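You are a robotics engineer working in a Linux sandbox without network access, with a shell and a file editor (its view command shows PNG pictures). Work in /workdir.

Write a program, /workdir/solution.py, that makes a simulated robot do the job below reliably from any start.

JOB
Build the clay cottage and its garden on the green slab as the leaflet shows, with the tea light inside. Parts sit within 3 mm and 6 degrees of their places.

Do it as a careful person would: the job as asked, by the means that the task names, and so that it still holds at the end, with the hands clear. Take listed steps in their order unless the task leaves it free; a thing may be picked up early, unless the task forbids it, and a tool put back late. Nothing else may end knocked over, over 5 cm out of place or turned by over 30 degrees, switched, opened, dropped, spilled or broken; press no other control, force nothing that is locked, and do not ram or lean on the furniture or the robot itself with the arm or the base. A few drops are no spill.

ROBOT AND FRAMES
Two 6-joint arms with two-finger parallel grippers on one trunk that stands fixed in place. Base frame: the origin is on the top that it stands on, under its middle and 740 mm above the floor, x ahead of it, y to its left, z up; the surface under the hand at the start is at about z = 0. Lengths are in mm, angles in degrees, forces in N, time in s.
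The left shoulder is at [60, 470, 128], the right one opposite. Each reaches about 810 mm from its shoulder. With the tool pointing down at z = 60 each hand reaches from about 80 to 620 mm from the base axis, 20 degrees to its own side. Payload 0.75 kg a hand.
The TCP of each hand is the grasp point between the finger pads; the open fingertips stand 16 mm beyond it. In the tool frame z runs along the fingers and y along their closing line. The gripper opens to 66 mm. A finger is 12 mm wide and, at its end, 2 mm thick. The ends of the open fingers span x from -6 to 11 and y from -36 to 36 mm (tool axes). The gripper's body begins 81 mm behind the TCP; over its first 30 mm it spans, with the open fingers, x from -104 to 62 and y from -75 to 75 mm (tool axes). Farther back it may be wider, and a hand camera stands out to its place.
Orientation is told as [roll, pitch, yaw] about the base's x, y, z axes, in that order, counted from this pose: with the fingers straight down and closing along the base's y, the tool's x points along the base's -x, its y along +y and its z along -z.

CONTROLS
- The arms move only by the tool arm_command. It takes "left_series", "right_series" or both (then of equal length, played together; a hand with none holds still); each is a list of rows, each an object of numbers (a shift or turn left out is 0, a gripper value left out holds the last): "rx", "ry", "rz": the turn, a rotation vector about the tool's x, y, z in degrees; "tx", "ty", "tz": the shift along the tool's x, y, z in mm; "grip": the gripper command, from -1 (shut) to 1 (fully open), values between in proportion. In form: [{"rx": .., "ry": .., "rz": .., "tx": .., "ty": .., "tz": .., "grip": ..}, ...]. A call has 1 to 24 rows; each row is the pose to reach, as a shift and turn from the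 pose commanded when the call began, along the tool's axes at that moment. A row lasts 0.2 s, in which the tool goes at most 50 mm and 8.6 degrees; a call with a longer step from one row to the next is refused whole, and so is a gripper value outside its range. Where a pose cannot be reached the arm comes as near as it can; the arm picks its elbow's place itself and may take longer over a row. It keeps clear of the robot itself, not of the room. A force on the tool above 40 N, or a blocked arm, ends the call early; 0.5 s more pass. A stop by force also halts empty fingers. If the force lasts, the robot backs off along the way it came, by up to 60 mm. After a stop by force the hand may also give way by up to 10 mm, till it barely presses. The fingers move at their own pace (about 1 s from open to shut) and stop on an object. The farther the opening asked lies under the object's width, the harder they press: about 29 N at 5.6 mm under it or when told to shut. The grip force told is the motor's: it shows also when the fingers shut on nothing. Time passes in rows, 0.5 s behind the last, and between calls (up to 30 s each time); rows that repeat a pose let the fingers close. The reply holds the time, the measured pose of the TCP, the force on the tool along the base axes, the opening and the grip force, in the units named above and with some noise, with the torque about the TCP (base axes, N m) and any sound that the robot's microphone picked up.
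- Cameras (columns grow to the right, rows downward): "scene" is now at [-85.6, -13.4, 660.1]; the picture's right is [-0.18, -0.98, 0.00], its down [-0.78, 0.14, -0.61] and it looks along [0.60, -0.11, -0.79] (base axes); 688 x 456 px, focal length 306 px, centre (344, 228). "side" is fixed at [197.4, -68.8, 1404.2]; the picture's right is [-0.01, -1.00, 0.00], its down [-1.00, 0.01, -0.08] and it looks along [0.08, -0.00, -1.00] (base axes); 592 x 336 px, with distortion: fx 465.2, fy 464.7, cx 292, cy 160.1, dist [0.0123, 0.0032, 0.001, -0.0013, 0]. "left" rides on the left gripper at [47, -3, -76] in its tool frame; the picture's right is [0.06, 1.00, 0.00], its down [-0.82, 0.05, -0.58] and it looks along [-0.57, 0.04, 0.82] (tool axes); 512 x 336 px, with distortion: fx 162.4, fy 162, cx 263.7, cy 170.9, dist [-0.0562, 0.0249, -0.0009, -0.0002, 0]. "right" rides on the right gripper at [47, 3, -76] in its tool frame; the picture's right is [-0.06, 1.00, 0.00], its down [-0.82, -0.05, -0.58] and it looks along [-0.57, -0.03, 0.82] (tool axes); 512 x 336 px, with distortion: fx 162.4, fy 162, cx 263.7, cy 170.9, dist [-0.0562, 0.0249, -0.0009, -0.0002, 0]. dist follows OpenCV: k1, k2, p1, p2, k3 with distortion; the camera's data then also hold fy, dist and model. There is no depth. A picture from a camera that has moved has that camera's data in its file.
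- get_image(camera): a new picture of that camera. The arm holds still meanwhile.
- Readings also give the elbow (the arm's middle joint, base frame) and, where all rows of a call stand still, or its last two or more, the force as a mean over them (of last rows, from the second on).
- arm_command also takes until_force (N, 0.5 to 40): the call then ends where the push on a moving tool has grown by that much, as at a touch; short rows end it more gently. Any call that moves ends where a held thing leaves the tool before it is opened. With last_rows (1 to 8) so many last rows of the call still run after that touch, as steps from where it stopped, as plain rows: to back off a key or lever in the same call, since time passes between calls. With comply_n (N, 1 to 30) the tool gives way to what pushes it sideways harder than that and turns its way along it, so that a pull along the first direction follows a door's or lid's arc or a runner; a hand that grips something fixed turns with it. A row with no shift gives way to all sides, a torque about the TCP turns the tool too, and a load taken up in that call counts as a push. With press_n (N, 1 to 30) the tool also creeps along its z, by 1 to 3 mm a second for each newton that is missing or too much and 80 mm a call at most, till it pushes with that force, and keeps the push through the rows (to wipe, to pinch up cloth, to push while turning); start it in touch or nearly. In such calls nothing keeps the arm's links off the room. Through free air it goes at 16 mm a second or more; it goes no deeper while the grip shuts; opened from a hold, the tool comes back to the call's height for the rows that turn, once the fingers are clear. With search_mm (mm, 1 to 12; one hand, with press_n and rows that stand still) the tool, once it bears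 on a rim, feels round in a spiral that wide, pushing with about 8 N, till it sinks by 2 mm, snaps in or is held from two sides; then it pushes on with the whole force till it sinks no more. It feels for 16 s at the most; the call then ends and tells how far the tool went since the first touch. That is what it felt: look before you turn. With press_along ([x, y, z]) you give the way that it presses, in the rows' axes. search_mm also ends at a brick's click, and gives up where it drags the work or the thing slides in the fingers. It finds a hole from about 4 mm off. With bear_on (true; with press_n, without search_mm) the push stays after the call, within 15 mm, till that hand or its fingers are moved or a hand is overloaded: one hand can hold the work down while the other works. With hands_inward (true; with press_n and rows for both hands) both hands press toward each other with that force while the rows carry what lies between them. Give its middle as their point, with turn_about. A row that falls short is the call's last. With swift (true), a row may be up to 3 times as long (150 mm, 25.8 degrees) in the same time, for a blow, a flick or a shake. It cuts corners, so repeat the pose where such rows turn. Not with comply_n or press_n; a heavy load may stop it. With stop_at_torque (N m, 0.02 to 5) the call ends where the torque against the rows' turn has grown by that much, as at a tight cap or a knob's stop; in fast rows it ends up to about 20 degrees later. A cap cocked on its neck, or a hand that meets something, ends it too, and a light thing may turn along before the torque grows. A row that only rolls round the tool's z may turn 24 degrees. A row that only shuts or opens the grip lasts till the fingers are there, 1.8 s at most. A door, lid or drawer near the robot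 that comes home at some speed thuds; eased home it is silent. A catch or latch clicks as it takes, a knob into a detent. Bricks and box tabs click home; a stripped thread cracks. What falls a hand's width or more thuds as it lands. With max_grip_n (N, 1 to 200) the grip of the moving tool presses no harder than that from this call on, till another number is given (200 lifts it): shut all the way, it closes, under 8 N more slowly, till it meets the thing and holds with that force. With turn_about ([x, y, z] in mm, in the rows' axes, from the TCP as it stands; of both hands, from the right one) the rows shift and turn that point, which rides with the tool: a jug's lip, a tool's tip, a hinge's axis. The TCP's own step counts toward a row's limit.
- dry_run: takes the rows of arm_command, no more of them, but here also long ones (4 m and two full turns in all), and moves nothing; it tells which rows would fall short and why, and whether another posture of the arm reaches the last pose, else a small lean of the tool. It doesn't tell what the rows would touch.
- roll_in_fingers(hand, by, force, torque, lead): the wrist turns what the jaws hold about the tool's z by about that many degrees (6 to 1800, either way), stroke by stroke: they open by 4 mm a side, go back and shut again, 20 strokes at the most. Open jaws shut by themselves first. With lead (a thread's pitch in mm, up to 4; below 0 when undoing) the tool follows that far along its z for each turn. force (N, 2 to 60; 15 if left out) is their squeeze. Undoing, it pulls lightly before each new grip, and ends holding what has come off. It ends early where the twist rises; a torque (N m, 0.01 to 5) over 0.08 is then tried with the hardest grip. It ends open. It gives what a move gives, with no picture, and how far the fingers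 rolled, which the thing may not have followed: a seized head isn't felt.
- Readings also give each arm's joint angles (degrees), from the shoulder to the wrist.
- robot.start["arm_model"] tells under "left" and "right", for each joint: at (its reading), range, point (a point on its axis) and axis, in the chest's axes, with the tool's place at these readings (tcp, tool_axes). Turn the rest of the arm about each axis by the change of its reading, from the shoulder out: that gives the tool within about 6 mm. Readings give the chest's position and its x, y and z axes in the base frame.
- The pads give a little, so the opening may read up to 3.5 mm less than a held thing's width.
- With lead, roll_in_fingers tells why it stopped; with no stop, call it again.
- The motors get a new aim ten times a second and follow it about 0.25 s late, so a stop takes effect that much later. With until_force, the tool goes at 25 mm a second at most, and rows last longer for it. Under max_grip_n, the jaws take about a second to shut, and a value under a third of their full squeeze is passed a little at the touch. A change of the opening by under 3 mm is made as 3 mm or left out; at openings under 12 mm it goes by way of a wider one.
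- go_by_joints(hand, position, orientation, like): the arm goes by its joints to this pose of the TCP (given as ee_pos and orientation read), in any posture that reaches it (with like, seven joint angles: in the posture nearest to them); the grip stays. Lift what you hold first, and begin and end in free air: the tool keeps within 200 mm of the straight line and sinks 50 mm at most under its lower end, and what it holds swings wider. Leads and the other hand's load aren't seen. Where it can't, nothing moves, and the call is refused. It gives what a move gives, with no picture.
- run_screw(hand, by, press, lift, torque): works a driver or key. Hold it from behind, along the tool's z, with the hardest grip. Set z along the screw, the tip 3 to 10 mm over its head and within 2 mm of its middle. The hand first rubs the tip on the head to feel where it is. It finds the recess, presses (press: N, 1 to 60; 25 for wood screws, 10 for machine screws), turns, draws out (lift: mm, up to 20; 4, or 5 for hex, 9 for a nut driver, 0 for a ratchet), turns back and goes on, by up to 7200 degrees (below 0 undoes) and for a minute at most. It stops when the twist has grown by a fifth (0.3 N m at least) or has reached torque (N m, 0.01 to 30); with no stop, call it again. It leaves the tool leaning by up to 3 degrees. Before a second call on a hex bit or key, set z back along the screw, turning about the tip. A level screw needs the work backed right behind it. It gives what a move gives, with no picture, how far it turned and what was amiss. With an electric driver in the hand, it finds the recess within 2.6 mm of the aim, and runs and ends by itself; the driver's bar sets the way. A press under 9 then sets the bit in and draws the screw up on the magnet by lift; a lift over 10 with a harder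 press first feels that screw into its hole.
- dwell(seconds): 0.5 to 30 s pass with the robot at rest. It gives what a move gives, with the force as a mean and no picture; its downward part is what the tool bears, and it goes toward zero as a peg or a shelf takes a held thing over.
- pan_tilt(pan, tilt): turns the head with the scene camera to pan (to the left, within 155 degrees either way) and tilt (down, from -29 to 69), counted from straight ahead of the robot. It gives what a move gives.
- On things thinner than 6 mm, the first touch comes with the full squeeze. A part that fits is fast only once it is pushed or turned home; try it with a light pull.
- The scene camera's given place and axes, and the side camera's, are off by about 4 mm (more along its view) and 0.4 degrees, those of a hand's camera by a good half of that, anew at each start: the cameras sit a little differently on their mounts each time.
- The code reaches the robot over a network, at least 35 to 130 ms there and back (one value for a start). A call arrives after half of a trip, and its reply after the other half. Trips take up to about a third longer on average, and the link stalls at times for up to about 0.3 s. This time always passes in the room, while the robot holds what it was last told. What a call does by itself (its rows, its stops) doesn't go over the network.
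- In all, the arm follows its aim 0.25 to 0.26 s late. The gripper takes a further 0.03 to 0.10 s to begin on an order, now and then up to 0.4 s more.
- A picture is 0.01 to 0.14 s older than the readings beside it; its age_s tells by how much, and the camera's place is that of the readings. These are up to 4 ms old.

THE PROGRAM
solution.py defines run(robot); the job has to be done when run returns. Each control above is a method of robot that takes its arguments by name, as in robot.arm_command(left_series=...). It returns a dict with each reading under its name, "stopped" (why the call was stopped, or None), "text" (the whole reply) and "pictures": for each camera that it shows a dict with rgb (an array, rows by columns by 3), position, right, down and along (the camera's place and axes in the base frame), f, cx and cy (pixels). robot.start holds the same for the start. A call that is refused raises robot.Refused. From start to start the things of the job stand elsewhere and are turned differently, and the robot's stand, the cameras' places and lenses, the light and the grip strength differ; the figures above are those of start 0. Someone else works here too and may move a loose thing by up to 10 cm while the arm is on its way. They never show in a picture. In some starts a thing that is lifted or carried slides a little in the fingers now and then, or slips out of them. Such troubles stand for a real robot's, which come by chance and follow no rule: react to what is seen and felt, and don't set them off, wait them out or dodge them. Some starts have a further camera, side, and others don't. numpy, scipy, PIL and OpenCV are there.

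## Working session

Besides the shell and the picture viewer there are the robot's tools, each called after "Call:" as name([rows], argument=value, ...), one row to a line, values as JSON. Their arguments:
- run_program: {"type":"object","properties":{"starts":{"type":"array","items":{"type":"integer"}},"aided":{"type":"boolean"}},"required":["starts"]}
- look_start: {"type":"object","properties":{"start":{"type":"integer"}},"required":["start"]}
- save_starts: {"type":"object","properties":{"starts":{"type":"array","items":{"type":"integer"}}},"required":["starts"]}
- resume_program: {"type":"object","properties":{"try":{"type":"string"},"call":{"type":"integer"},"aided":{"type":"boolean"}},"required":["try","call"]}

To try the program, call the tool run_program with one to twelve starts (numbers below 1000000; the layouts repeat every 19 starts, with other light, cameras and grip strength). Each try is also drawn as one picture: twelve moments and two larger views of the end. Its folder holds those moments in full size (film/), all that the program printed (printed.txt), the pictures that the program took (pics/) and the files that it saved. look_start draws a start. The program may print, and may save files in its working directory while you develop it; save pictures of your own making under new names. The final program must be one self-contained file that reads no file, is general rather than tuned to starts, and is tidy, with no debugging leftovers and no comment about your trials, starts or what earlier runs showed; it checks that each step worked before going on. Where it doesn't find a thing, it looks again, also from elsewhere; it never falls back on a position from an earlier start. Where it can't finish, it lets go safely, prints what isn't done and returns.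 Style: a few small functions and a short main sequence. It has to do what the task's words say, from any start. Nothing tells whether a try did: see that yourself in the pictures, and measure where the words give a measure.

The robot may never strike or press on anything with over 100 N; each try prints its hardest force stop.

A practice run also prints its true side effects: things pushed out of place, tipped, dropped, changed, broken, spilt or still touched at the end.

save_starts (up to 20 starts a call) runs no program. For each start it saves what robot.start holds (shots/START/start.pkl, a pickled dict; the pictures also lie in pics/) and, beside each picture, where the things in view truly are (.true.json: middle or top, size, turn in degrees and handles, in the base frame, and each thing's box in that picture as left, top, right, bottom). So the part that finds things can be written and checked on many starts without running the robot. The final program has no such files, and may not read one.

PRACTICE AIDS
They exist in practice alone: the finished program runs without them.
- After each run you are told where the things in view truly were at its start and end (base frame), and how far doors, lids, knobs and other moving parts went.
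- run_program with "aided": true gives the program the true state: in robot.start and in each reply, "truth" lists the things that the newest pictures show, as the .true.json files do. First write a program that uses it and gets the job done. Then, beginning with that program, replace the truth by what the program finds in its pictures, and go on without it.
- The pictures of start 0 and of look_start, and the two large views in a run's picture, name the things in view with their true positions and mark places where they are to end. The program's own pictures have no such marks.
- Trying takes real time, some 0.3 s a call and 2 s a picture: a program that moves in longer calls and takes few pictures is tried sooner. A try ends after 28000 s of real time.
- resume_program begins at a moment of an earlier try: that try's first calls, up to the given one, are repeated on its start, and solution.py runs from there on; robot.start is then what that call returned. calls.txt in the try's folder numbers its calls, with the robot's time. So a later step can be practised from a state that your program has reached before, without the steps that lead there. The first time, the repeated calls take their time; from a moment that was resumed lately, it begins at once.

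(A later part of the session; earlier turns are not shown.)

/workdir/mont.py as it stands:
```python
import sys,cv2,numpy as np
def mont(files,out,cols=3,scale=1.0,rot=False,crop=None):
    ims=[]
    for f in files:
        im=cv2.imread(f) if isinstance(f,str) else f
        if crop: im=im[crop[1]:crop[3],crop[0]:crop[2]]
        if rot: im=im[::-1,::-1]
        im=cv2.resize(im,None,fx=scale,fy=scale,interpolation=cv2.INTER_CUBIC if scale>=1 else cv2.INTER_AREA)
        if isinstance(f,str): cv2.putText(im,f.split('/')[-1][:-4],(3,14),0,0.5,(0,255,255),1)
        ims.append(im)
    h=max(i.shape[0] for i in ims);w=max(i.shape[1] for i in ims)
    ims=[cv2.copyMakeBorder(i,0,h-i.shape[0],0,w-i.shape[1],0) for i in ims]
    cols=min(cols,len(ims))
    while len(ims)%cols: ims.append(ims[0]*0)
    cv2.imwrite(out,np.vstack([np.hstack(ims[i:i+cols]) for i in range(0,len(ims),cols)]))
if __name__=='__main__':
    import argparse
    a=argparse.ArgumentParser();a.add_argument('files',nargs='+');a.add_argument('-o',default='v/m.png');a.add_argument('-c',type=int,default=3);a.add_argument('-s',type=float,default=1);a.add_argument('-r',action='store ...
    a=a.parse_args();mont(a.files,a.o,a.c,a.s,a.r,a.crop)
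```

```bash
cd /workdir && cat src/g_look.py src/h_plan.py
```

```text
# ---------------------------------------------------------------- looking

def scattered(postures, count, taken):
    """So many of the postures that lie far from each other and from those taken."""
    postures, scale = np.array(postures), (1, 1, 1, 1, 1, 2.5)
    for _ in range(count if len(postures) else 0):
        taken = taken + [postures[cdist(postures / scale, np.array(taken) / scale).min(1).argmax()]]
        yield taken[-1]


class Lookout:
    """Keeps what is known of the table up to date with the cameras."""

    def __init__(self, robot, arms, table):
        self.robot, self.arms, self.table = robot, arms, table
        self.scene_pose, self.close_ups = None, []
        self.woods = {name: View(picture, camera_pose(picture)).table_tone()
                      for name, picture in robot.start["pictures"].items()}

    def hand_view(self, arm, picture, margin=0.5):
        q = arm.nominal.joints(camera_pose(picture) @ inv(arm.mount))
        view = View(picture, arm.chain.tool(q) @ arm.lens, arm.other.balls(arm.other.q), self.woods[arm.name])
        view.mask_fingers(arm.lens, arm.width, margin)
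        view.q = q
        view.meta = (len(_LOG) - 1, arm.name, arm.lens, arm.width, margin) #dev
        return view

    def look(self, arm, margin=0.5):
        view = self.hand_view(arm, self.robot.get_image(camera=arm.name)["pictures"][arm.name], margin)
        arm.q = view.q
        return view

    def overview(self):
        picture = self.robot.get_image(camera="scene")["pictures"]["scene"]
        T = camera_pose(picture) if self.scene_pose is None else self.scene_pose
        view = View(picture, T, np.vstack([arm.balls(arm.q) for arm in self.arms]), self.woods["scene"])
        view.meta = (len(_LOG) - 1, "scene") #dev
        return view

    def tour(self, arm, stand, count, earlier):
        """Pictures of a stand from very different postures."""
        things = self.table.obstacles() + [Thing(UNSURVEYED, np.eye(4))]
        postures = [q for q in arm.viewpoints(stand.T[:3, 3], (195, 240), (10, 30, 48)) if arm.room(q, things) > 25]
        postures, views = list(scattered(postures, count, [PARKED] + [view.q for view in earlier])), []
        while postures:
            with contextlib.suppress(Trouble):
                arm.travel(postures.pop(cdist(postures, [arm.q]).argmin()), things)
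                self.robot.dwell(seconds=0.5)
                views.append(self.look(arm, 4))
        return views

    def calibrate(self, arm, stand):
        """Finds an arm's errors from pictures of the slab, then measures a further stand and refines both."""
        slab, things, views = self.table.slab, self.table.things(), []
        for count in (7, 4, 4):
            for view in self.tour(arm, slab, count, views):
                view.T = arm.nominal.tool(view.q) @ arm.mount
                swing(view, [slab], things, 9)
                fit([view], [slab], {view: slack(7, 7, 3, 3)}, things, (6, 4, 3, 2, 1.5, 1))
                views.append(view)
            good = [view for view in views if merit(view, slab, things) > 0.6]
            note("cal", arm.name, np.array([merit(view, slab, things) for view in views])) #dev
            if len(good) >= 5 and len(fit_chain(arm, good)) >= 5:
                break
        else:
            raise Trouble(f"the {arm.name} camera doesn't make out the slab")
        beside = self.tour(arm, stand, 3, views)
        views, before = views + beside, stand.T
        stand.T = best_pose(beside, stand.kind, [before], self.table.things(stand), 10, 0, slack(4, spin=2)).T
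        for _ in range(2):
            for view in views:
                view.T = arm.chain.tool(view.q) @ arm.lens
            fit(views, [slab, stand], {**dict.fromkeys(views, slack(2, 2, 1, 1)), stand: slack(2, spin=1)}, things)
            self.table.carry_along(stand, before)
            before = stand.T
            fit_chain(arm, views)
        note("cal", arm.chain.errors, np.std([gap(arm.chain.tool(v.q) @ arm.lens, v.T) for v in views], 0), stand.T[:3, 3]); snap("cal", views) #dev

    def survey(self):
        """Finds the stands, calibrates the arms and the scene camera on them, and finds the parts."""
        table = self.table
        for pan, tilt in ((-8, 57), (10, 50), (-25, 50)):
            self.robot.pan_tilt(pan=pan, tilt=tilt)
            view = self.overview()
            with contextlib.suppress(Trouble):
                for stand, kind in zip(table.stands, (SLAB, FULL_RACK, BLOCK)):
                    table.find_stand(view, stand, kind)
                break
        else:
            raise Trouble("the slab, the rack and the block are not all to be seen")
        table.place_board()
        for part, slot in zip(table.parts, RACK_SLOTS):
            part.T = table.rack.T @ slot
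        for arm, stand in zip(self.arms, sorted(table.stands[1:], key=lambda stand: -stand.T[1, 3])):
            self.calibrate(arm, stand)
            arm.travel(PARKED, table.obstacles() + [Thing(UNSURVEYED, np.eye(4))])
        table.place_board()
        view = self.overview()
        fit([view], table.stands, {view: slack(5, 5, 0.5, 0.5)}, table.things())
        self.scene_pose = view.T
        for part in table.parts:
            table.spot(view, part)
        snap("survey", [view]) #dev

    def refresh(self, *doubted):
        """Looks from above for the things that are no longer where they were."""
        table, view = self.table, self.overview()
        for stand in table.stands:
            if merit(view, stand, table.things()) < 0.45:
                table.find_stand(view, stand, stand.kind)
        note("refresh", *["%s%d" % (t.kind.name[:2], 100 * merit(view, t, table.things())) for t in table.things(table.board)]) #dev
        for part in table.loose():
            if all(part is not arm.held for arm in self.arms):
                if part in doubted or part.T is None or merit(view, part, table.things()) < 0.38:
                    table.spot(view, part)
        snap("refresh", [view]) #dev

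    def observe(self, arm, part, earlier, keep_off=None, drop=0):
        """Takes a picture of a part from where it shows best, as it is and when lowered by the drop, and
        from another side than the earlier views."""
        things, others = self.table.obstacles(), self.table.things(part)
        dots = apply(part.T, part.solid.dots[::len(part.solid.dots) // 60 + 1])
        dots = np.vstack([dots, dots[dots[:, 2] <= np.median(dots[:, 2])] - drop * UP])
        rays = [unit(part.middle - view.T[:3, 3]) for view in earlier] + [UP] * (drop > 0)
        trial, choices = self.hand_view(arm, self.robot.start["pictures"][arm.name]), []
        for q in arm.viewpoints(dots.mean(0), part.kind.radius + np.array([110, 140, 185, 245, 325]), (20, 40, 58, 72)):
            if arm.room(q, things) > 16 and (keep_off is None or between(arm.balls(q), keep_off) > 16):
                trial.T = arm.chain.tool(q) @ arm.lens
                sight = part.middle - trial.T[:3, 3]
                sine = np.prod([np.linalg.norm(np.cross(unit(sight), ray)) for ray in rays])
                worth = sine * trial.shows(dots, others).mean() / np.linalg.norm(sight)
                choices.append((worth / (1 + np.abs(q - arm.q).max() / 600), q))
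        for _, q in sorted(choices, key=lambda choice: -choice[0])[:4]:
            with contextlib.suppress(Trouble):
                arm.travel(q, things)
                self.robot.dwell(seconds=0.5)
                return self.look(arm)
        raise Trouble(f"the {arm.name} camera gets no view of the {part.kind.name}")

    def locate(self, part):
        """Measures a resting part from two sides with the nearer hand's camera."""
        arm = min(self.arms, key=lambda arm: apart(arm.chain.stand, part.T)[0])
        kind, others, views = part.kind, self.table.things(part), []
        for _ in range(2):
            views.append(self.observe(arm, part, views))
        best = best_pose(views, kind, [part.T], others, 8, 5, slack(3, 3, 3, 4))
        if best.merit < 0.5 or lean(best.T) > 4:
            around = np.arange(-30, 31, 2)
            places = grid(around + part.middle[0], around + part.middle[1], range(4, int(part.middle[2]) + 40, 2))
            guesses = [T for heart in patches(views, kind, places, others, 2) for T in resting_poses(kind, heart)]
            span = 2 + kind.radius / 6
            found = guesses and best_pose(views, kind, guesses, others, span, span, slack(3, 3, 10, 10))
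            best = surest([best, found])
        best = either_way(views, best, others, slack(3, 3, 3, 4))
        note("locate", kind.name, best.middle, lean(best.T), best.merit, "from", part.middle); snap("locate", views, best) #dev
        if best.merit < 0.35:
            raise Trouble(f"the {kind.name} is not where it was seen")
        part.T, self.close_ups = best.T, views

    def recheck(self, arm, part):
        """Measures a part once more with the hand that is about to take it."""
        view, others = self.look(arm), self.table.things(part)
        before = part.T #dev
        slacks = {**dict.fromkeys(self.close_ups, slack(0.6, 0.6, 0.15, 0.15)), part: slack(1.5, 1.5, 2, 2)}
        fit(self.close_ups + [view], [part], slacks, others, (2, 1.5, 1))
        note("recheck", gap(before, part.T), merit(view, part, others)); snap("recheck", self.close_ups + [view], part) #dev
        if merit(view, part, others) < 0.3:
            raise Trouble(f"the {part.kind.name} has moved")

    def gauge(self, arm, views, seat=None, span=2):
        """Measures how a part sits in the arm's hand; the first view is that hand's. Given a seat, returns
        the part's pose in it, as that arm reckons poses."""
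        part, table = arm.held, self.table
        part.T, others = arm.tool @ arm.hold, table.things(part)
        if seat:
            stand = seat.base if seat.base in table.stands else table.slab
            before = stand.T
            slacks = {seat.base: slack(0.7, 0.5, 0.7, 0.7), stand: slack(1, spin=0.4)}
            fit(views, list(slacks), {**slacks, **dict.fromkeys(views, slack(0.7, 0.7, 0.2, 0.2))}, others + [part])
            base = seat.base.T
            table.carry_along(stand, before)
            seat.base.T = base
        tool = views[0].T @ inv(arm.lens)
        loose = np.kron(np.eye(2), tool[:3, :3]) * (2, 1, 2, 1.5, 4, 1.5)
        tip = tool @ shift(*FINGERTIP)
        guesses = [tip @ turn(y=a) @ inv(tip) @ tool @ arm.hold for a in np.arange(-(span // 3), span // 3 + 1) * 7]
        best = best_pose(views, part.kind, guesses, others, span, span, loose)
        note("gauge slip", gap(arm.hold, inv(tool) @ best.T), "merit", best.merit, "off", seat and gap(np.eye(4), inv(best.twin(seat.T)) @ best.T), "corr", gap(arm.tool, tool), "doubt", np.sqrt(np.diag(best.doubt))); snap("gauge", views, best) #dev
        if best.merit < 0.15:
            raise Trouble(f"the {part.kind.name} is not to be made out in the fingers")
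        part.T, arm.hold, self.close_ups = best.T, inv(tool) @ best.T, views
        return seat and arm.tool @ inv(tool) @ part.twin(seat.T)

    def inspect(self, part, seat):
        """Measures a part that has been set down, and tells whether it is in its seat."""
        views, others = [self.look(arm) for arm in self.arms], self.table.things(part)
        fit(views, list({self.table.slab, seat.base}), dict.fromkeys(views, slack(1.5, 1, 0.3, 0.5)), others + [part])
        best = best_pose(views, part.kind, [part.twin(seat.T), part.T], others, 3, 3, slack(1.5, 1.5, 2, 2))
        note("inspect", best.merit, gap(np.eye(4), inv(best.twin(seat.T)) @ best.T)); snap("inspect", views, best) #dev
        part.T = best.T
        distance, angle = apart(part.twin(seat.T), part.T)
        return best.merit > 0.4 and distance < 2.2 and angle < 5


# ---------------------------------------------------------------- planning grasps

BACK_OFF = shift(z=-38)
HEADROOM = 16
NARROWEST_OPENING = 9


class Grasp:
    """The tool's pose in a part's frame, the part's width between the fingers, and how much it is to be avoided."""

    def __init__(self, T, width, cost):
        self.T, self.width, self.cost = T, width, cost


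def pinches(T, width, cost=0.0, tilts=(-60, -45, -30, -15, 0, 15, 30, 40, 50, 60, 70)):
    """Grasps with the fingertips at T, closing along its y, tilted so that the camera gets lower."""
    return [Grasp(T @ turn(y=-tilt) @ DOWN @ shift(*-FINGERTIP), width, cost + min(((tilt - 20) / 40) ** 2, 3))
            for tilt in tilts]


ABOUT = [np.eye(4), turn(z=180)]
ALL_ROUND = range(-180, 180, 20)
GRASPS = {
    DOOR: pinches(shift(z=41), 8),
    LIGHT: pinches(shift(z=13), 38),
    FRONT: [grasp for S in ABOUT for x, z, cost in ((9, 51, 0), (30, 53, 2), (-32, 54, 3))
            for grasp in pinches(shift(x, 0, z) @ S, 8, cost)],
    BACK: [grasp for x, z, cost in ((0, 47, 0), (29, 52, 2), (-29, 52, 2)) for grasp in pinches(shift(x, 0, z), 8, cost)],
    GABLE: [grasp for x, z, cost in ((0, 66, 0), (22, 57, 2), (-22, 57, 2)) for grasp in pinches(shift(x, 0, z), 8, cost)],
    ROOF: [grasp for S in ABOUT for grasp in pinches(shift(z=53) @ S, 22, 0, range(-45, 50, 15))],
    CHIMNEY: pinches(shift(z=22.5), 20),
    TRUNK: pinches(shift(z=37), 14),
    CROWN: pinches(shift(z=19), 46),
    FENCE: [grasp for x in range(-28, 29, 14) for grasp in pinches(shift(x, 0, 30), 6, abs(x) / 14)],
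    TOADSTOOL: pinches(shift(z=26), 24) + pinches(shift(z=9), 8, 4, range(120, 241, 20)),
}


def effort(arm, grasp, T, rise, things):
    """How hard it is for the arm to come to a part at T with this grasp and to raise it; infinite if it can't."""
    tool, room = T @ grasp.T, 30
    postures = [arm.chain.reach(pose) for pose in (tool, shift(z=rise) @ tool, tool @ BACK_OFF, tool @ shift(z=-18))]
    if any(q is None for q in postures):
        return np.inf
    for q in postures:
        room = min(room, arm.bare_room(q, things, grasp.width + NARROWEST_OPENING))
        if room < 0.8:
            return np.inf
    margins = np.minimum(np.array(postures) - LOWEST, HIGHEST - np.array(postures)).min(0)
    return 4 / room + (4 / (margins + 4)).sum()


def stances(hands, kind, T, rise, things):
    """For those of the hands (arm, grasp) that can serve a part at T: the effort and the part's pose to use."""
    found = {}
    for hand in hands:
        efforts = [effort(*hand, T @ S, rise, things) for S in kind.turns]
        if min(efforts) < np.inf:
            found[hand] = min(efforts), T @ kind.turns[np.argmin(efforts)]
    return found


def meeting(kind, giver, taker, things):
    """A pose in the air in which one hand (arm, grasp) can pass a part to another: as each of them counts it."""
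    (arm, grasp), (other, second) = giver, taker
    holding = hand_balls(grasp.T, grasp.width + 4)
    gaps = [between(holding, hand_balls(S @ second.T, second.width + 4), 0.2) for S in kind.turns]
    if max(gaps) < 3:
        return None
    S = kind.turns[np.argmax(gaps)]
    backs = [-T[:3, 2] for T in (grasp.T, S @ second.T)]
    shoulders = arm.chain.stand[:3, 3] - other.chain.stand[:3, 3]
    facing = np.eye(4)
    facing[:3, :3] = Rotation.align_vectors([unit(shoulders), UP], [unit(backs[0] - backs[1]), unit(sum(backs) + 0.01)],
                                            (9, 1))[0].as_matrix()
    choices = []
    for place, a, b, c in itertools.product(grid((220, 320), (-90, 0, 90), (150, 240)), (0, -25, 25), (0, -40, 40), (0, -30, 30)):
        T = shift(*place) @ turn(z=c) @ turn(x=a) @ turn(y=b) @ facing @ shift(*-kind.solid.middle)
        if other.chain.reach(T @ S @ second.T) is not None:
            choices.append((effort(arm, grasp, T, 0, things) + effort(other, second, T @ S, 0, things) + place[2] / 200, T))
    cost, T = min(choices, key=lambda choice: choice[0], default=(np.inf, None))
    return (T, T @ S) if cost < np.inf else None


class Leg:
    """One hand's share in bringing a part to its seat: it takes the part in the pose start, carries it to the
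    pose end, and there sets it into a seat or, with none, holds it out to the other hand."""

    def __init__(self, hand, start, end, seat):
        (self.arm, self.grasp), self.start, self.end, self.seat = hand, start, end, seat


def route(table, arms, part, seat, holder=None):
    """The easiest legs that bring a part into a seat, from where it rests or from the hand that holds it."""
    kind, things = part.kind, table.obstacles(part)
    hands = list(itertools.product(arms, GRASPS[kind])) + [holder] * bool(holder)
    starts = {holder: (0, None)} if holder else stances(hands, kind, part.T, 14 + HEADROOM, things)
    rests = [rest for rest in table.free(table.rests, part) if rest is not seat]
    serving = functools.cache(lambda place: stances(hands, kind, place.T, place.gates[0] + HEADROOM, things))
    queue, order, done = [], itertools.count(), set()

    def offer(cost, hand, end, place, onward):
        cost += hand[1].cost
        heapq.heappush(queue, (cost + starts.get(hand, [14])[0], next(order), cost, hand, end, place, onward))

    for hand, (cost, end) in serving(seat).items():
        offer(cost, hand, end, seat, [])
    while queue:
        *_, cost, hand, end, place, onward = heapq.heappop(queue)
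        if hand in done:
            continue
        if place is None:
            taker = onward[0].arm, onward[0].grasp
            poses = meeting(kind, hand, taker, things)
            if poses is None:
                continue
            end, onward = poses[0], [Leg(taker, poses[1], onward[0].end, onward[0].seat)] + onward[1:]
        done.add(hand)
        if hand in starts:
            return [Leg(hand, starts[hand][1], end, place)] + onward
        for rest in rests:
            if hand in serving(rest):
                extra, start = serving(rest)[hand]
                for bringer, (more, pose) in serving(rest).items():
                    offer(cost + 6 + extra + more, bringer, pose, rest, [Leg(hand, start, end, place)] + onward)
        for giver in hands:
            if giver[0] is not hand[0]:
                offer(cost + 12, giver, None, None, [Leg(hand, None, end, place)] + onward)
    raise Trouble(f"no grasp brings the {kind.name} to its place")
```

```bash
cd /workdir && cat src/i_work.py; cat dev.py mock.py sh.py nv.py par.sh
```

```text
# ---------------------------------------------------------------- building

class Builder:
    """Picks the parts up and sets them into their seats."""

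    def __init__(self, robot):
        self.arms = left, right = Arm(robot, "left"), Arm(robot, "right")
        left.other, right.other = right, left
        self.table = Table()
        self.lookout = Lookout(robot, self.arms, self.table)

    def park(self):
        """Takes the empty hands out of the scene camera's way."""
        for arm in sorted(self.arms, key=lambda arm: arm.q[0]):
            if not arm.held and np.abs(arm.q - PARKED).max() > 5:
                arm.travel(PARKED, self.table.obstacles())
                arm.anchor(PARKED)
                arm.grip(66)

    def feel(self, arm):
        """Checks by the fingers' opening that the part is still between them."""
        if abs(arm.width - arm.grasp.width + 1.5) > 3.2:
            part, arm.held = arm.held, None
            raise Trouble(f"the {part.kind.name} is not in the {arm.name} hand")

    def take(self, part, leg):
        """Shuts the leg's hand on the part."""
        arm, grasp, things = leg.arm, leg.grasp, self.table.obstacles(part)
        part.T = Thing(part.kind, leg.start).twin(part.T)
        at, before = (arm.chain.joints(part.T @ grasp.T @ T) for T in (np.eye(4), BACK_OFF))
        openings = np.minimum(grasp.width + np.array([22, 15, NARROWEST_OPENING]), 66)
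        arm.grip(max(openings, key=lambda width: min(arm.bare_room(at, things, width), 4)))
        arm.travel(before, things + [part])
        self.lookout.recheck(arm, part)
        arm.settle(part.T @ grasp.T)
        note("at grasp", gap(np.eye(4), inv(part.T @ grasp.T) @ arm.tool)) #dev
        arm.grip(0)
        note("shut", arm.width, gap(np.eye(4), inv(part.T @ grasp.T) @ arm.tool)) #dev
        miss = (inv(arm.tool) @ part.T @ grasp.T)[:3, 3] * (1, 0, 1)
        arm.held, arm.grasp, arm.hold = part, grasp, shift(*miss) @ inv(grasp.T)
        self.feel(arm)

    def let_go(self, arm):
        arm.held = None
        arm.grip(arm.grasp.width + NARROWEST_OPENING)
        arm.glide(arm.tool @ BACK_OFF, trust=0)

    def raise_part(self, arm, rise):
        arm.glide(shift(z=rise) @ arm.tool, 0.15, trust=0)
        self.feel(arm)

    def carry(self, arm, T):
        part = arm.held
        arm.travel(arm.chain.joints(T @ inv(arm.hold)), self.table.obstacles(part))
        self.feel(arm)
        part.T = arm.tool @ arm.hold

    def watch(self, arm, poses):
        """Views of the held part, from its own hand and from the other, which stays clear of the arm as it
        brings the part into these poses."""
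        tools = [T @ inv(arm.hold) @ back for T in poses for back in (np.eye(4), BACK_OFF)]
        keep_off = np.vstack([arm.balls(arm.chain.joints(T), arm.width + NARROWEST_OPENING) for T in tools])
        arm.other.grip(66)
        own = self.lookout.look(arm)
        return [own, self.lookout.observe(arm.other, arm.held, [own], keep_off, HEADROOM)]

    def set_in(self, leg):
        arm, seat, part, eyes = leg.arm, leg.seat, leg.arm.held, self.lookout
        goal = Thing(part.kind, leg.end).twin(seat.T)
        above = shift(z=seat.gates[0] + HEADROOM) @ goal
        self.carry(arm, above)
        views = self.watch(arm, [above, goal])
        goal = eyes.gauge(arm, views, seat, 6)

        def pose(height, x=0, y=0):
            return shift(x, y, height) @ goal @ inv(arm.hold)

        def off():
            return (inv(goal) @ arm.tool @ arm.hold)[:3, 3]

        for gate in seat.gates:
            for attempt in range(5):
                arm.settle(pose(gate + 3.5), 1.2)
                note("over gate", gate, off()) #dev
                if attempt == 0:
                    goal = eyes.gauge(arm, [eyes.look(arm), eyes.look(arm.other)], seat)
                arm.glide(pose(gate - 4.5), 0.05, 0.4)
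                note("peck", off()) #dev
                if off()[2] > gate - 3.3:
                    eyes.gauge(arm, [eyes.look(arm), eyes.look(arm.other)], seat) #dev
                    arm.play([arm.chain.joints(pose(gate - 4.5, r * np.cos(i), r * np.sin(i)))
                              for i, r in enumerate(np.r_[1, 2, np.linspace(2.5, 0, 17)])], 0)
                    note("wiggle", off()) #dev
                goal = eyes.gauge(arm, [eyes.look(arm), eyes.look(arm.other)], seat)
                if off()[2] < gate - 2.5:
                    break
                arm.glide(pose(gate + 8), 0.15, 0)
            else:
                raise Trouble(f"the {part.kind.name} doesn't go in")
        for depth in (2, 5, 8):
            arm.glide(pose(-depth), 0.1, 0)
            note("down", off()) #dev
            goal = eyes.gauge(arm, [eyes.look(arm), eyes.look(arm.other)], seat)
            if off()[2] < 1:
                break
        self.let_go(arm)
        if not eyes.inspect(part, seat):
            note("NOT IN SEAT") #dev

    def bring(self, part, seat):
        """Brings a part into a seat, from where it rests or from the hand that has it."""
        holder = next(((arm, Grasp(inv(arm.hold), arm.grasp.width, 0)) for arm in self.arms if arm.held), None)
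        if not holder:
            self.lookout.locate(part)
        legs = route(self.table, self.arms, part, seat, holder)
        note("route", *[x for leg in legs for x in (leg.arm.name, round(lean(leg.grasp.T @ DOWN) * np.sign(-leg.grasp.T[2, 0])), apply(leg.grasp.T, FINGERTIP).round(), "seat" if leg.seat else ">")]) #dev
        for leg in legs:
            arm = leg.arm
            if not arm.held:
                if not arm.other.held:
                    arm.other.travel(PARKED, self.table.obstacles())
                self.take(part, leg)
                if arm.other.held:
                    self.let_go(arm.other)
                    arm.other.travel(PARKED, self.table.obstacles())
                else:
                    self.raise_part(arm, 14 + HEADROOM)
            if leg.seat:
                self.set_in(leg)
                self.lookout.close_ups = []
            else:
                self.carry(arm, leg.end)
                self.lookout.gauge(arm, self.watch(arm, [leg.end]), span=6)

    def fill(self, seat):
        """Puts a part into a seat, beginning anew from whatever a failed try has left."""
        part = None
        for _ in range(3):
            try:
                for arm in self.arms:
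                    if arm.held:
                        self.raise_part(arm, 25)
                    elif arm.room(arm.q, self.table.obstacles()) < 8:
                        arm.grip(arm.width + 10)
                        arm.glide(arm.tool @ BACK_OFF)
                self.park()
                held = [arm.held for arm in self.arms if arm.held]
                if not held:
                    self.lookout.refresh(part)
                parts = held or [part for part in self.table.loose() if part.kind is seat.kind and part.T is not None]
                if not parts:
                    raise Trouble(f"the {seat.kind.name} is not to be seen")
                part = min(parts, key=lambda part: apart(part.T, seat.T)[0])
                note("==== FILL", seat.kind.name) #dev
                self.bring(part, seat)
                self.table.built[seat] = part
                return
            except Trouble as trouble:
                print(f"Trying again: {trouble}.")
                note("TROUBLE", trouble) #dev
        if any(arm.held for arm in self.arms):
            raise Trouble(f"the {seat.kind.name} could not be put in its place")


def run(robot):
    builder = Builder(robot)
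    globals()["_B"] = builder #dev
    builder.park()
    builder.lookout.survey()
    for step in builder.table.steps:
        source = builder.table.rack if step[0].kind in RACK_LOAD else builder.table.block
        for seat in sorted(step, key=lambda seat: -apart(seat.T, source.T)[0]):
            builder.fill(seat)
    builder.park()
import glob,pickle,json,time,sys
_LOG=[];VERBOSE=False
def note(*a):
    if VERBOSE: print(*[round(x,2) if isinstance(x,float) else x for x in a])
def snap(*a): pass
for _f in sorted(glob.glob('/workdir/src/[a-y]_*.py')): exec(compile(open(_f).read(),_f,'exec'))
np.set_printoptions(precision=2,suppress=True,linewidth=200)
NAMES={'garden slab':SLAB,'tea light':LIGHT,'back wall':BACK,'doorway wall':FRONT,'clay door':DOOR,'gable':GABLE,'roof':ROOF,'chimney':CHIMNEY,'trunk':TRUNK,'crown':CROWN,'fence':FENCE,'toadstool':TOADSTOOL,'board':BOARD}
def true_things(tr):
    out=[]
    for t in tr:
        k=[v for n,v in NAMES.items() if n in t['name']]
        if not k: continue
        k=k[0];th=Thing(k,shift(*t['centre'])@turn(z=t['yaw'] if k is not BOARD else -90)@shift(*-k.solid.middle));th.tilt=t['tilt'];out.append(th)
        if k is BOARD: out.pop()
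        if k is DOOR:
            c=np.array(t['centre'])+[115,-230,0];out+=[Thing(BOARD,shift(c[0],c[1],9)@turn(z=-90)),Thing(RACK,shift(c[0],c[1]+230,27)@turn(z=-90)),Thing(BLOCK,shift(c[0]-10,c[1]-355,27)@turn(z=-90))]
            out[-1].tilt=out[-2].tilt=out[-3].tilt=0
    return out
class Fake:
    def __init__(s,n): s.start=pickle.load(open(f'/workdir/shots/{n}/start.pkl','rb'))
def shot_truth(n): return true_things(json.load(open(glob.glob(f'/workdir/shots/{n}/pics/*scene.true.json')[0]))['things'])
import os
from mont import mont
from plot import plot
def load(run):
    s,L=pickle.load(open(f'/workdir/runs/{run}/log.pkl','rb'))
    F=sorted((f for f in glob.glob(f'/workdir/runs/{run}/pics/*.png') if '/000_' not in f),key=lambda f:int(f.split('/')[-1].split('_')[0]));i=0
    for n,kw,o in L:
        for c,p in o.get('pictures',{}).items():
            if i<len(F):
                assert c in F[i].split('/')[-1],(c,F[i]);p['file']=F[i];i+=1
    return s,L
def withrgb(p): return dict(p,rgb=cv2.imread(p['file'])[...,::-1].copy())
def run_views(run):
    s,L=load(run);r=type('R',(),dict(start=s));A={h:Arm(r,h) for h in('left','right')};V=[]
    for n,kw,o in L:
        if 'left_ee_pos' in o:
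            for a in A.values(): a.read(o)
        if n=='get_image':
            c=kw['camera'];p=withrgb(o['pictures'][c])
            if c=='scene': v=View(p,camera_pose(p))
            else: a=A[c];v=View(p,a.tool@a.lens);v.mask_fingers(a.lens,a.width,3);v.q=a.q
            v.cam=c;v.truth=o.get('truth');v.pic=p;V.append(v)
    return A,V
def overlay(v,things,sc=2,box=None,others=(),col=(255,0,255)):
    im=v.image.astype(np.uint8)[...,::-1].copy();im[cv2.morphologyEx(v.mask,cv2.MORPH_GRADIENT,np.ones((2,2)))>0]=(255,255,0)
    im=cv2.resize(im,None,fx=sc,fy=sc,interpolation=cv2.INTER_CUBIC)
    for t in things:
        for u in v.edges(t,list(things)+list(others),3/sc).pixels: cv2.circle(im,tuple(int(round(x)) for x in (u+.5)*sc-.5),0,col,-1)
    if box is not None:
        m=300*sc;im=cv2.copyMakeBorder(im,m,m,m,m,0);b=(np.clip(box,-290,900)*sc).astype(int)+m;im=im[b[1]:b[3],b[0]:b[2]]
    return np.ascontiguousarray(im[::-1,::-1]) if v.size[0]==512 else im
def cal_views(run):
    A,V=run_views(run);th=true_things(V[0].truth);E,VT,TT=pickle.load(open(f'/workdir/runs/{run}/cal.pkl','rb'))
    for a,e in zip(A.values(),E): a.chain=Chain(a.chain.side,e)
    for t,T in zip(th+V,TT+VT): t.T=T
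    for v in V[1:]: v.mask[3:-3,3:-3]=0;v.mask_fingers(A[v.cam].lens,66,0)
    return A,V,th
KINDS={k.name:k for k in (SLAB,RACK,BLOCK,BOARD,*GRASPS)}
@functools.cache
def _loaded(run): return load(run)+(pickle.load(open(f'/workdir/runs/{run}/snap.pkl','rb')),)
def restore(run,i):
    """builder, views and extra thing of a snapshot"""
    s,L,S=_loaded(run);S=S[i];B=Builder(type('R',(),dict(start=s)));W=B.table
    for t,(n,T) in zip(W.stands+[W.board]+W.parts,S['things']): t.T=T
    for a,(e,q,w,h,hold) in zip(B.arms,S['arms']): a.chain=Chain(a.chain.side,e);a.q=a.target=a.aim=q;a.width=w;a.held=None if h is None else W.parts[h];a.hold=hold
    V=[]
    for m,T,balls,q in S['views']:
        o=L[m[0]][2];v=View(withrgb(o['pictures'][m[1]]),T,balls,B.lookout.woods[m[1]]);v.q=q;v.cam=m[1];v.truth=o.get('truth');v.meta=m
        if m[1]!='scene': v.mask_fingers(*m[2:])
        V.append(v)
    return B,V,S['extra'] and Thing(KINDS[S['extra'][0]],S['extra'][1])
"""offline stand-in for the robot: python mock.py layout[:first[:last]]"""
import glob,sys,os,json,pickle,time
for _f in sorted(glob.glob('/workdir/src/*.py'))+['/workdir/harness.py']: exec(compile(open(_f).read(),_f,'exec'))
_d=open('/workdir/dev.py').read();exec(_d[_d.index('NAMES='):_d.index('import os')])
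RGB={'lawn':(120,175,85),'leaf':(58,100,58),'blue':(50,95,160),'red':(175,65,50),'brown':(95,62,40),'white':(235,232,228),'cream':(225,212,185),'pine':(240,205,150),'pine or cream':(240,205,150),'flame':(240,180,80),'wood':(160,128,88)}
class Mock:
    class Refused(Exception): pass
    def __init__(s,n):
        s.rng=np.random.default_rng(n);s.start=Fake(n).start;s.A={h:Arm(s,h) for h in('left','right')};s.th=shot_truth(n);s.head=(-8,57)
        for k,c,x in((CHIMNEY,1,(530,-330,9)),(LIGHT,1,(150,-100,0)),(TOADSTOOL,3,(170,-300,0))):
            if sum(t.kind is k for t in s.th)<c: s.th.append(Thing(k,shift(*x)));s.th[-1].tilt=0
        for u in s.th:
            if u.tilt>10: u.T=shift(*u.middle)@turn(z=heading(u.T[:,0]))@turn(x=u.tilt)@shift(*-u.solid.middle)
        for a in s.A.values(): a.chain=Chain(a.chain.side,s.rng.normal(size=18)*np.repeat([.6,2,1,.1,2,.2],3));a.cmd=a.nominal.tool(a.q);a.off=np.zeros(6)
        s.W=Table()
        for t in s.W.stands+s.W.parts[5:7]: t.true=[u for u in s.th if u.kind is t.kind][0]
    def seats(s):
        for t in s.W.stands+s.W.parts[5:7]: t.T=t.true.T
        return sum(s.W.steps,[])+s.W.rests
    def reply(s):
        o=dict(stopped=None,text='',pictures={})
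        for h,a in s.A.items():
            T=a.nominal.tool(a.q);o[h+'_ee_pos']=T[:3,3].round(1).tolist();o[h+'_orientation']=Rotation.from_matrix((T@DOWN)[:3,:3]).as_euler('xyz',degrees=True).round(1).tolist();o[h+'_gripper_width']=a.width;o[h+'_contact_force']=[0,0,0]
        return o
    def put(s,a,T):
        q=a.nominal.joints(T);a.q=np.clip(a.q,q-FRICTION*1.1,q+FRICTION*1.1)
        if a.held:
            for seat in s.seats():
                if seat.kind is a.held.kind:
                    d=(a.tool@a.hold)[:3,3]-seat.T[:3,3];r=np.hypot(*d[:2]);was=a.held.T[2,3]-seat.T[2,3];floor=seat.gates[-1] if r>1 and was>seat.gates[-1]-.5 else 0
                    if r<8 and d[2]<floor and was>floor-3: a.q=a.chain.joints(shift(z=floor-d[2])@a.tool)
            a.held.T=a.tool@a.hold
        for t in s.th:
            if t is not a.held and clearance(a.balls(a.q),[t])<-1.5: note('MOCK HIT',a.name,t.kind.name,float(clearance(a.balls(a.q),[t])))
    def arm_command(s,left_series=None,right_series=None,**kw):
        a=s.A['left' if left_series else 'right'];rows=left_series or right_series;T0=a.cmd;assert len(rows)<=24
        if 'tx' in rows[0]: a.off=s.rng.normal(size=6)*[.5,.5,.5,.1,.1,.1]+[0,0,-4,0,0,0]
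        for r in rows:
            T=T0@nudged(np.eye(4),np.array([r.get(k,0.) for k in('tx','ty','tz','rx','ry','rz')]));d,an=apart(a.cmd,T)
            assert d<=50 and an<=8.6,(d,an);a.cmd=T;s.put(a,nudged(T,a.off))
            if 'grip' in r:
                w=33*(r['grip']+1)
                if w<1 and not a.held:
                    tip=apply(a.tool,FINGERTIP);t=min((t for t in s.th if t.kind in GRASPS),key=lambda t:clearance(np.r_[tip,0][None],[t],99)+np.linalg.norm(t.middle-tip)/100)
                    if t.solid.distance(apply(inv(t.T),tip)[None],np.zeros(1),9)<1:
                        g,S=min(itertools.product(GRASPS[t.kind],t.kind.turns),key=lambda x:sum(apart(t.T@x[1]@x[0].T,a.tool)));a.held=t;a.hold=inv(a.tool)@t.T;a.hold=shift(y=-(a.hold@S@g.T)[1,3])@a.hold;a.w0=g.width-1.5
                if a.held and w>a.w0+2:
                    t=a.held;a.held=None
                    for seat in s.seats():
                        if seat.kind is t.kind and apart(seat.T,t.T)[0]<4: t.T=t.twin(seat.T)
                a.width=a.w0 if a.held else w
        return s.reply()
    def go_by_joints(s,hand,position,orientation,like):
        a=s.A[hand];a.cmd=a.nominal.tool(np.delete(like,2));s.put(a,a.cmd);return s.reply()
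    def dwell(s,seconds): return s.reply()
    def pan_tilt(s,pan,tilt): s.head=pan,tilt;return s.reply()
    def get_image(s,camera):
        p=dict(s.start['pictures'][camera])
        if camera=='scene': T=shift(*p['position'])@turn(z=s.head[0]-90)@turn(x=-90-s.head[1]);true=nudged(T,np.array([3,-2,3,.3,-.2,.3]))
        else: a=s.A[camera];T=a.nominal.tool(a.q)@a.mount;true=a.tool@a.lens
        p.update(position=T[:3,3].round(1),right=T[:3,0],down=T[:3,1],along=T[:3,2]);p['rgb']=s.render(p,true,camera);return dict(stopped=None,text='',pictures={camera:p})
    RAYS={}
    def render(s,p,T,cam,k=2):
        v=View(p,T);w,h=v.size*k
        if cam not in s.RAYS:
            u=(np.stack(np.meshgrid(range(w),range(h)),-1).reshape(-1,1,2)+.5)/k-.5;K=np.array([[v.focal[0],0,v.centre[0]],[0,v.focal[1],v.centre[1]],[0,0,1]])
            s.RAYS[cam]=np.dstack([cv2.undistortPointsIter(u,K,v.distortion,None,None,(1,30,0)).reshape(h,w,2),np.ones((h,w))]).astype(np.float32)
        R=s.RAYS[cam];im=np.zeros((h,w,3),np.float32)+np.float32(RGB['wood']);Z=np.full((h,w),1e9,np.float32)
        for t in s.th:
            if t.kind is BOARD: continue
            M=inv(T)@t.T
            for (loops,c),n in zip(t.kind.faces,t.solid.normals):
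                nl=M[:3,:3]@n;d=nl@apply(M,loops[0][0])
                if d>=0: continue
                P=[apply(M,np.vstack([np.linspace(a,b,int(np.linalg.norm(b-a)/10)+1,endpoint=False) for a,b in zip(l,np.roll(l,-1,0))]) if np.ptp(l,axis=0).max()>15 else l) for l in loops]
                P=[(v.pixels(l[l[:,2]>15])+.5)*k-.5 for l in P if (l[:,2]>15).sum()>2]
                if not P: continue
                lo=np.maximum(P[0].min(0).astype(int)-1,0);hi=np.minimum(P[0].max(0).astype(int)+2,(w,h))
                if (hi<=lo).any(): continue
                m=np.zeros((hi-lo)[::-1]*3,np.uint8);cv2.fillPoly(m,[(((l-lo)*3+1)*16).round().astype(np.int32) for l in P],1,8,4);sl=np.s_[lo[1]:hi[1],lo[0]:hi[0]]
                z=d/np.minimum(R[sl]@nl.astype(np.float32),-1e-6);ok=(m[1::3,1::3]>0)&(z<Z[sl]);Z[sl][ok]=z[ok];im[sl][ok]=np.array(RGB[c])*(.72+.3*(t.T[:3,:3]@n)@[-.35,.25,.9])
        im=cv2.GaussianBlur(cv2.resize(im,None,fx=1/k,fy=1/k,interpolation=cv2.INTER_AREA),(0,0),.6)
        return (im+s.rng.normal(size=im.shape)*1.5).clip(0,255).astype(np.uint8)
if __name__=='__main__':
    n=int(sys.argv[1]);os.makedirs(f'/workdir/mock/{n}',exist_ok=True);os.chdir(f'/workdir/mock/{n}');m=Mock(n);run(m)
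    print(n,_TXT[-1],'unfilled:',[seat.kind.name for seat in m.seats()[:14] if not any(t.kind is seat.kind and apart(t.T,seat.T)[0]<2 for t in m.th)],'hits',sum('MOCK HIT' in l for l in _TXT))
"""sh.py run snap[,snap..] [half-size px] [scale] [raw]: overlays"""
from dev import *
run=sys.argv[1];h=int(sys.argv[3]) if len(sys.argv)>3 else 60;sc=int(sys.argv[4]) if len(sys.argv)>4 else 4;mode=sys.argv[5] if len(sys.argv)>5 else 'o';ims=[]
for i in sys.argv[2].split(','):
    i,_,sel=i.partition(':');B,V,x=restore(run,int(i));th=B.table.things()
    if x:
        same=[t for t in th if t.kind is x.kind]
        if same: th.remove(min(same,key=lambda t:apart(t.T,x.T)[0]))
        th.append(x)
    if sel: V=[V[int(c)] for c in sel]
    for m in mode:
        for v in V:
            c=v.project(x.middle)[0].round() if x else None
            ims.append(overlay(v,th if m=='o' else [],sc,np.r_[c-h,c+h] if h else None))
mont(ims,'v/m.png',max(1,1560//ims[0].shape[1]))
"""nv.py run [from-pattern [to-pattern]] : compact notes"""
import sys,re
L=open(f'/workdir/runs/{sys.argv[1]}/notes.txt').read().split('\n');out=[]
for l in L:
    l=re.sub(r' doubt \([^)]*\)','',l)
    if '-c' not in sys.argv: l=re.sub(r' corr \([^)]*\)','',l)
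    l=re.sub(r'(\(|(?<=\d) )(-?\d+\.\d\d)(?=[ )])',lambda m:m[1]+'%g'%(round(float(m[2]),1)+0),l) if 'gauge' in l or 'shut' in l else l
    out.append(l)
a,b=(int(x) for x in sys.argv[2:4])
print('\n'.join(l for l in out if l[:1]=='[' and a<=int(l[1:l.index(']')])<=b))
#!/bin/bash
# par.sh script args... : one process per arg, two at a time
export OMP_NUM_THREADS=1 OPENBLAS_NUM_THREADS=1; s=$1; shift; printf '%s\n' "$@" | xargs -P2 -n1 python $s
```

View /workdir/start0/pics/000_scene.png

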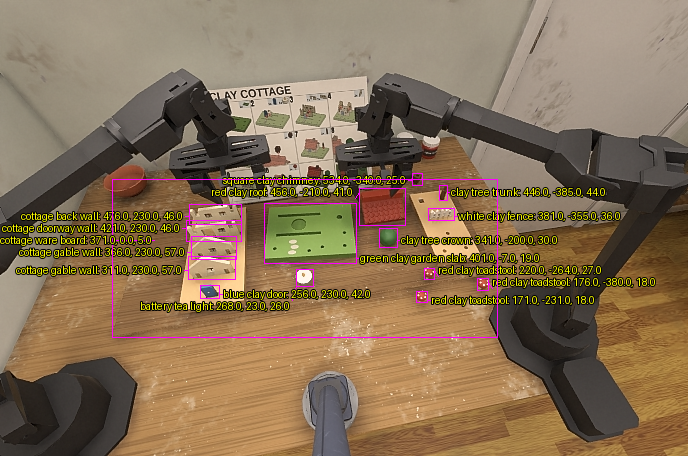

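```bash
cd /workdir && ls runs/002_start1/pics | head -60; ls runs/001*/pics | head -40; ls v | head -80
```

```text
000_left.json
000_left.png
000_right.json
000_right.png
000_scene.json
000_scene.png
000_side.json
000_side.png
003_left.json
003_left.png
006_left.json
006_left.png
008_left.json
008_left.png
011_left.json
011_left.png
013_left.json
013_left.png
015_left.json
015_left.png
016_scene.json
016_scene.png
a.png
b.png
c.png
col.pkl
dry.pkl
left.pkl
left2.pkl
m.png
right.pkl
sc0.png
sc12.png
sc18.png
sc6.pngls: cannot access 'runs/001*/pics': No such file or directory
```

```bash
cd /workdir && python -c "
import cv2,glob,numpy as np
from mont import mont
ims=[cv2.resize(cv2.imread(f)[::-1,::-1],None,fx=1.5,fy=1.5,interpolation=cv2.INTER_CUBIC) for f in sorted(glob.glob('runs/002_start1/pics/0*_left.png'))[1:]]
mont(ims,'v/m.png',2)"
```

```text
(no output)
```

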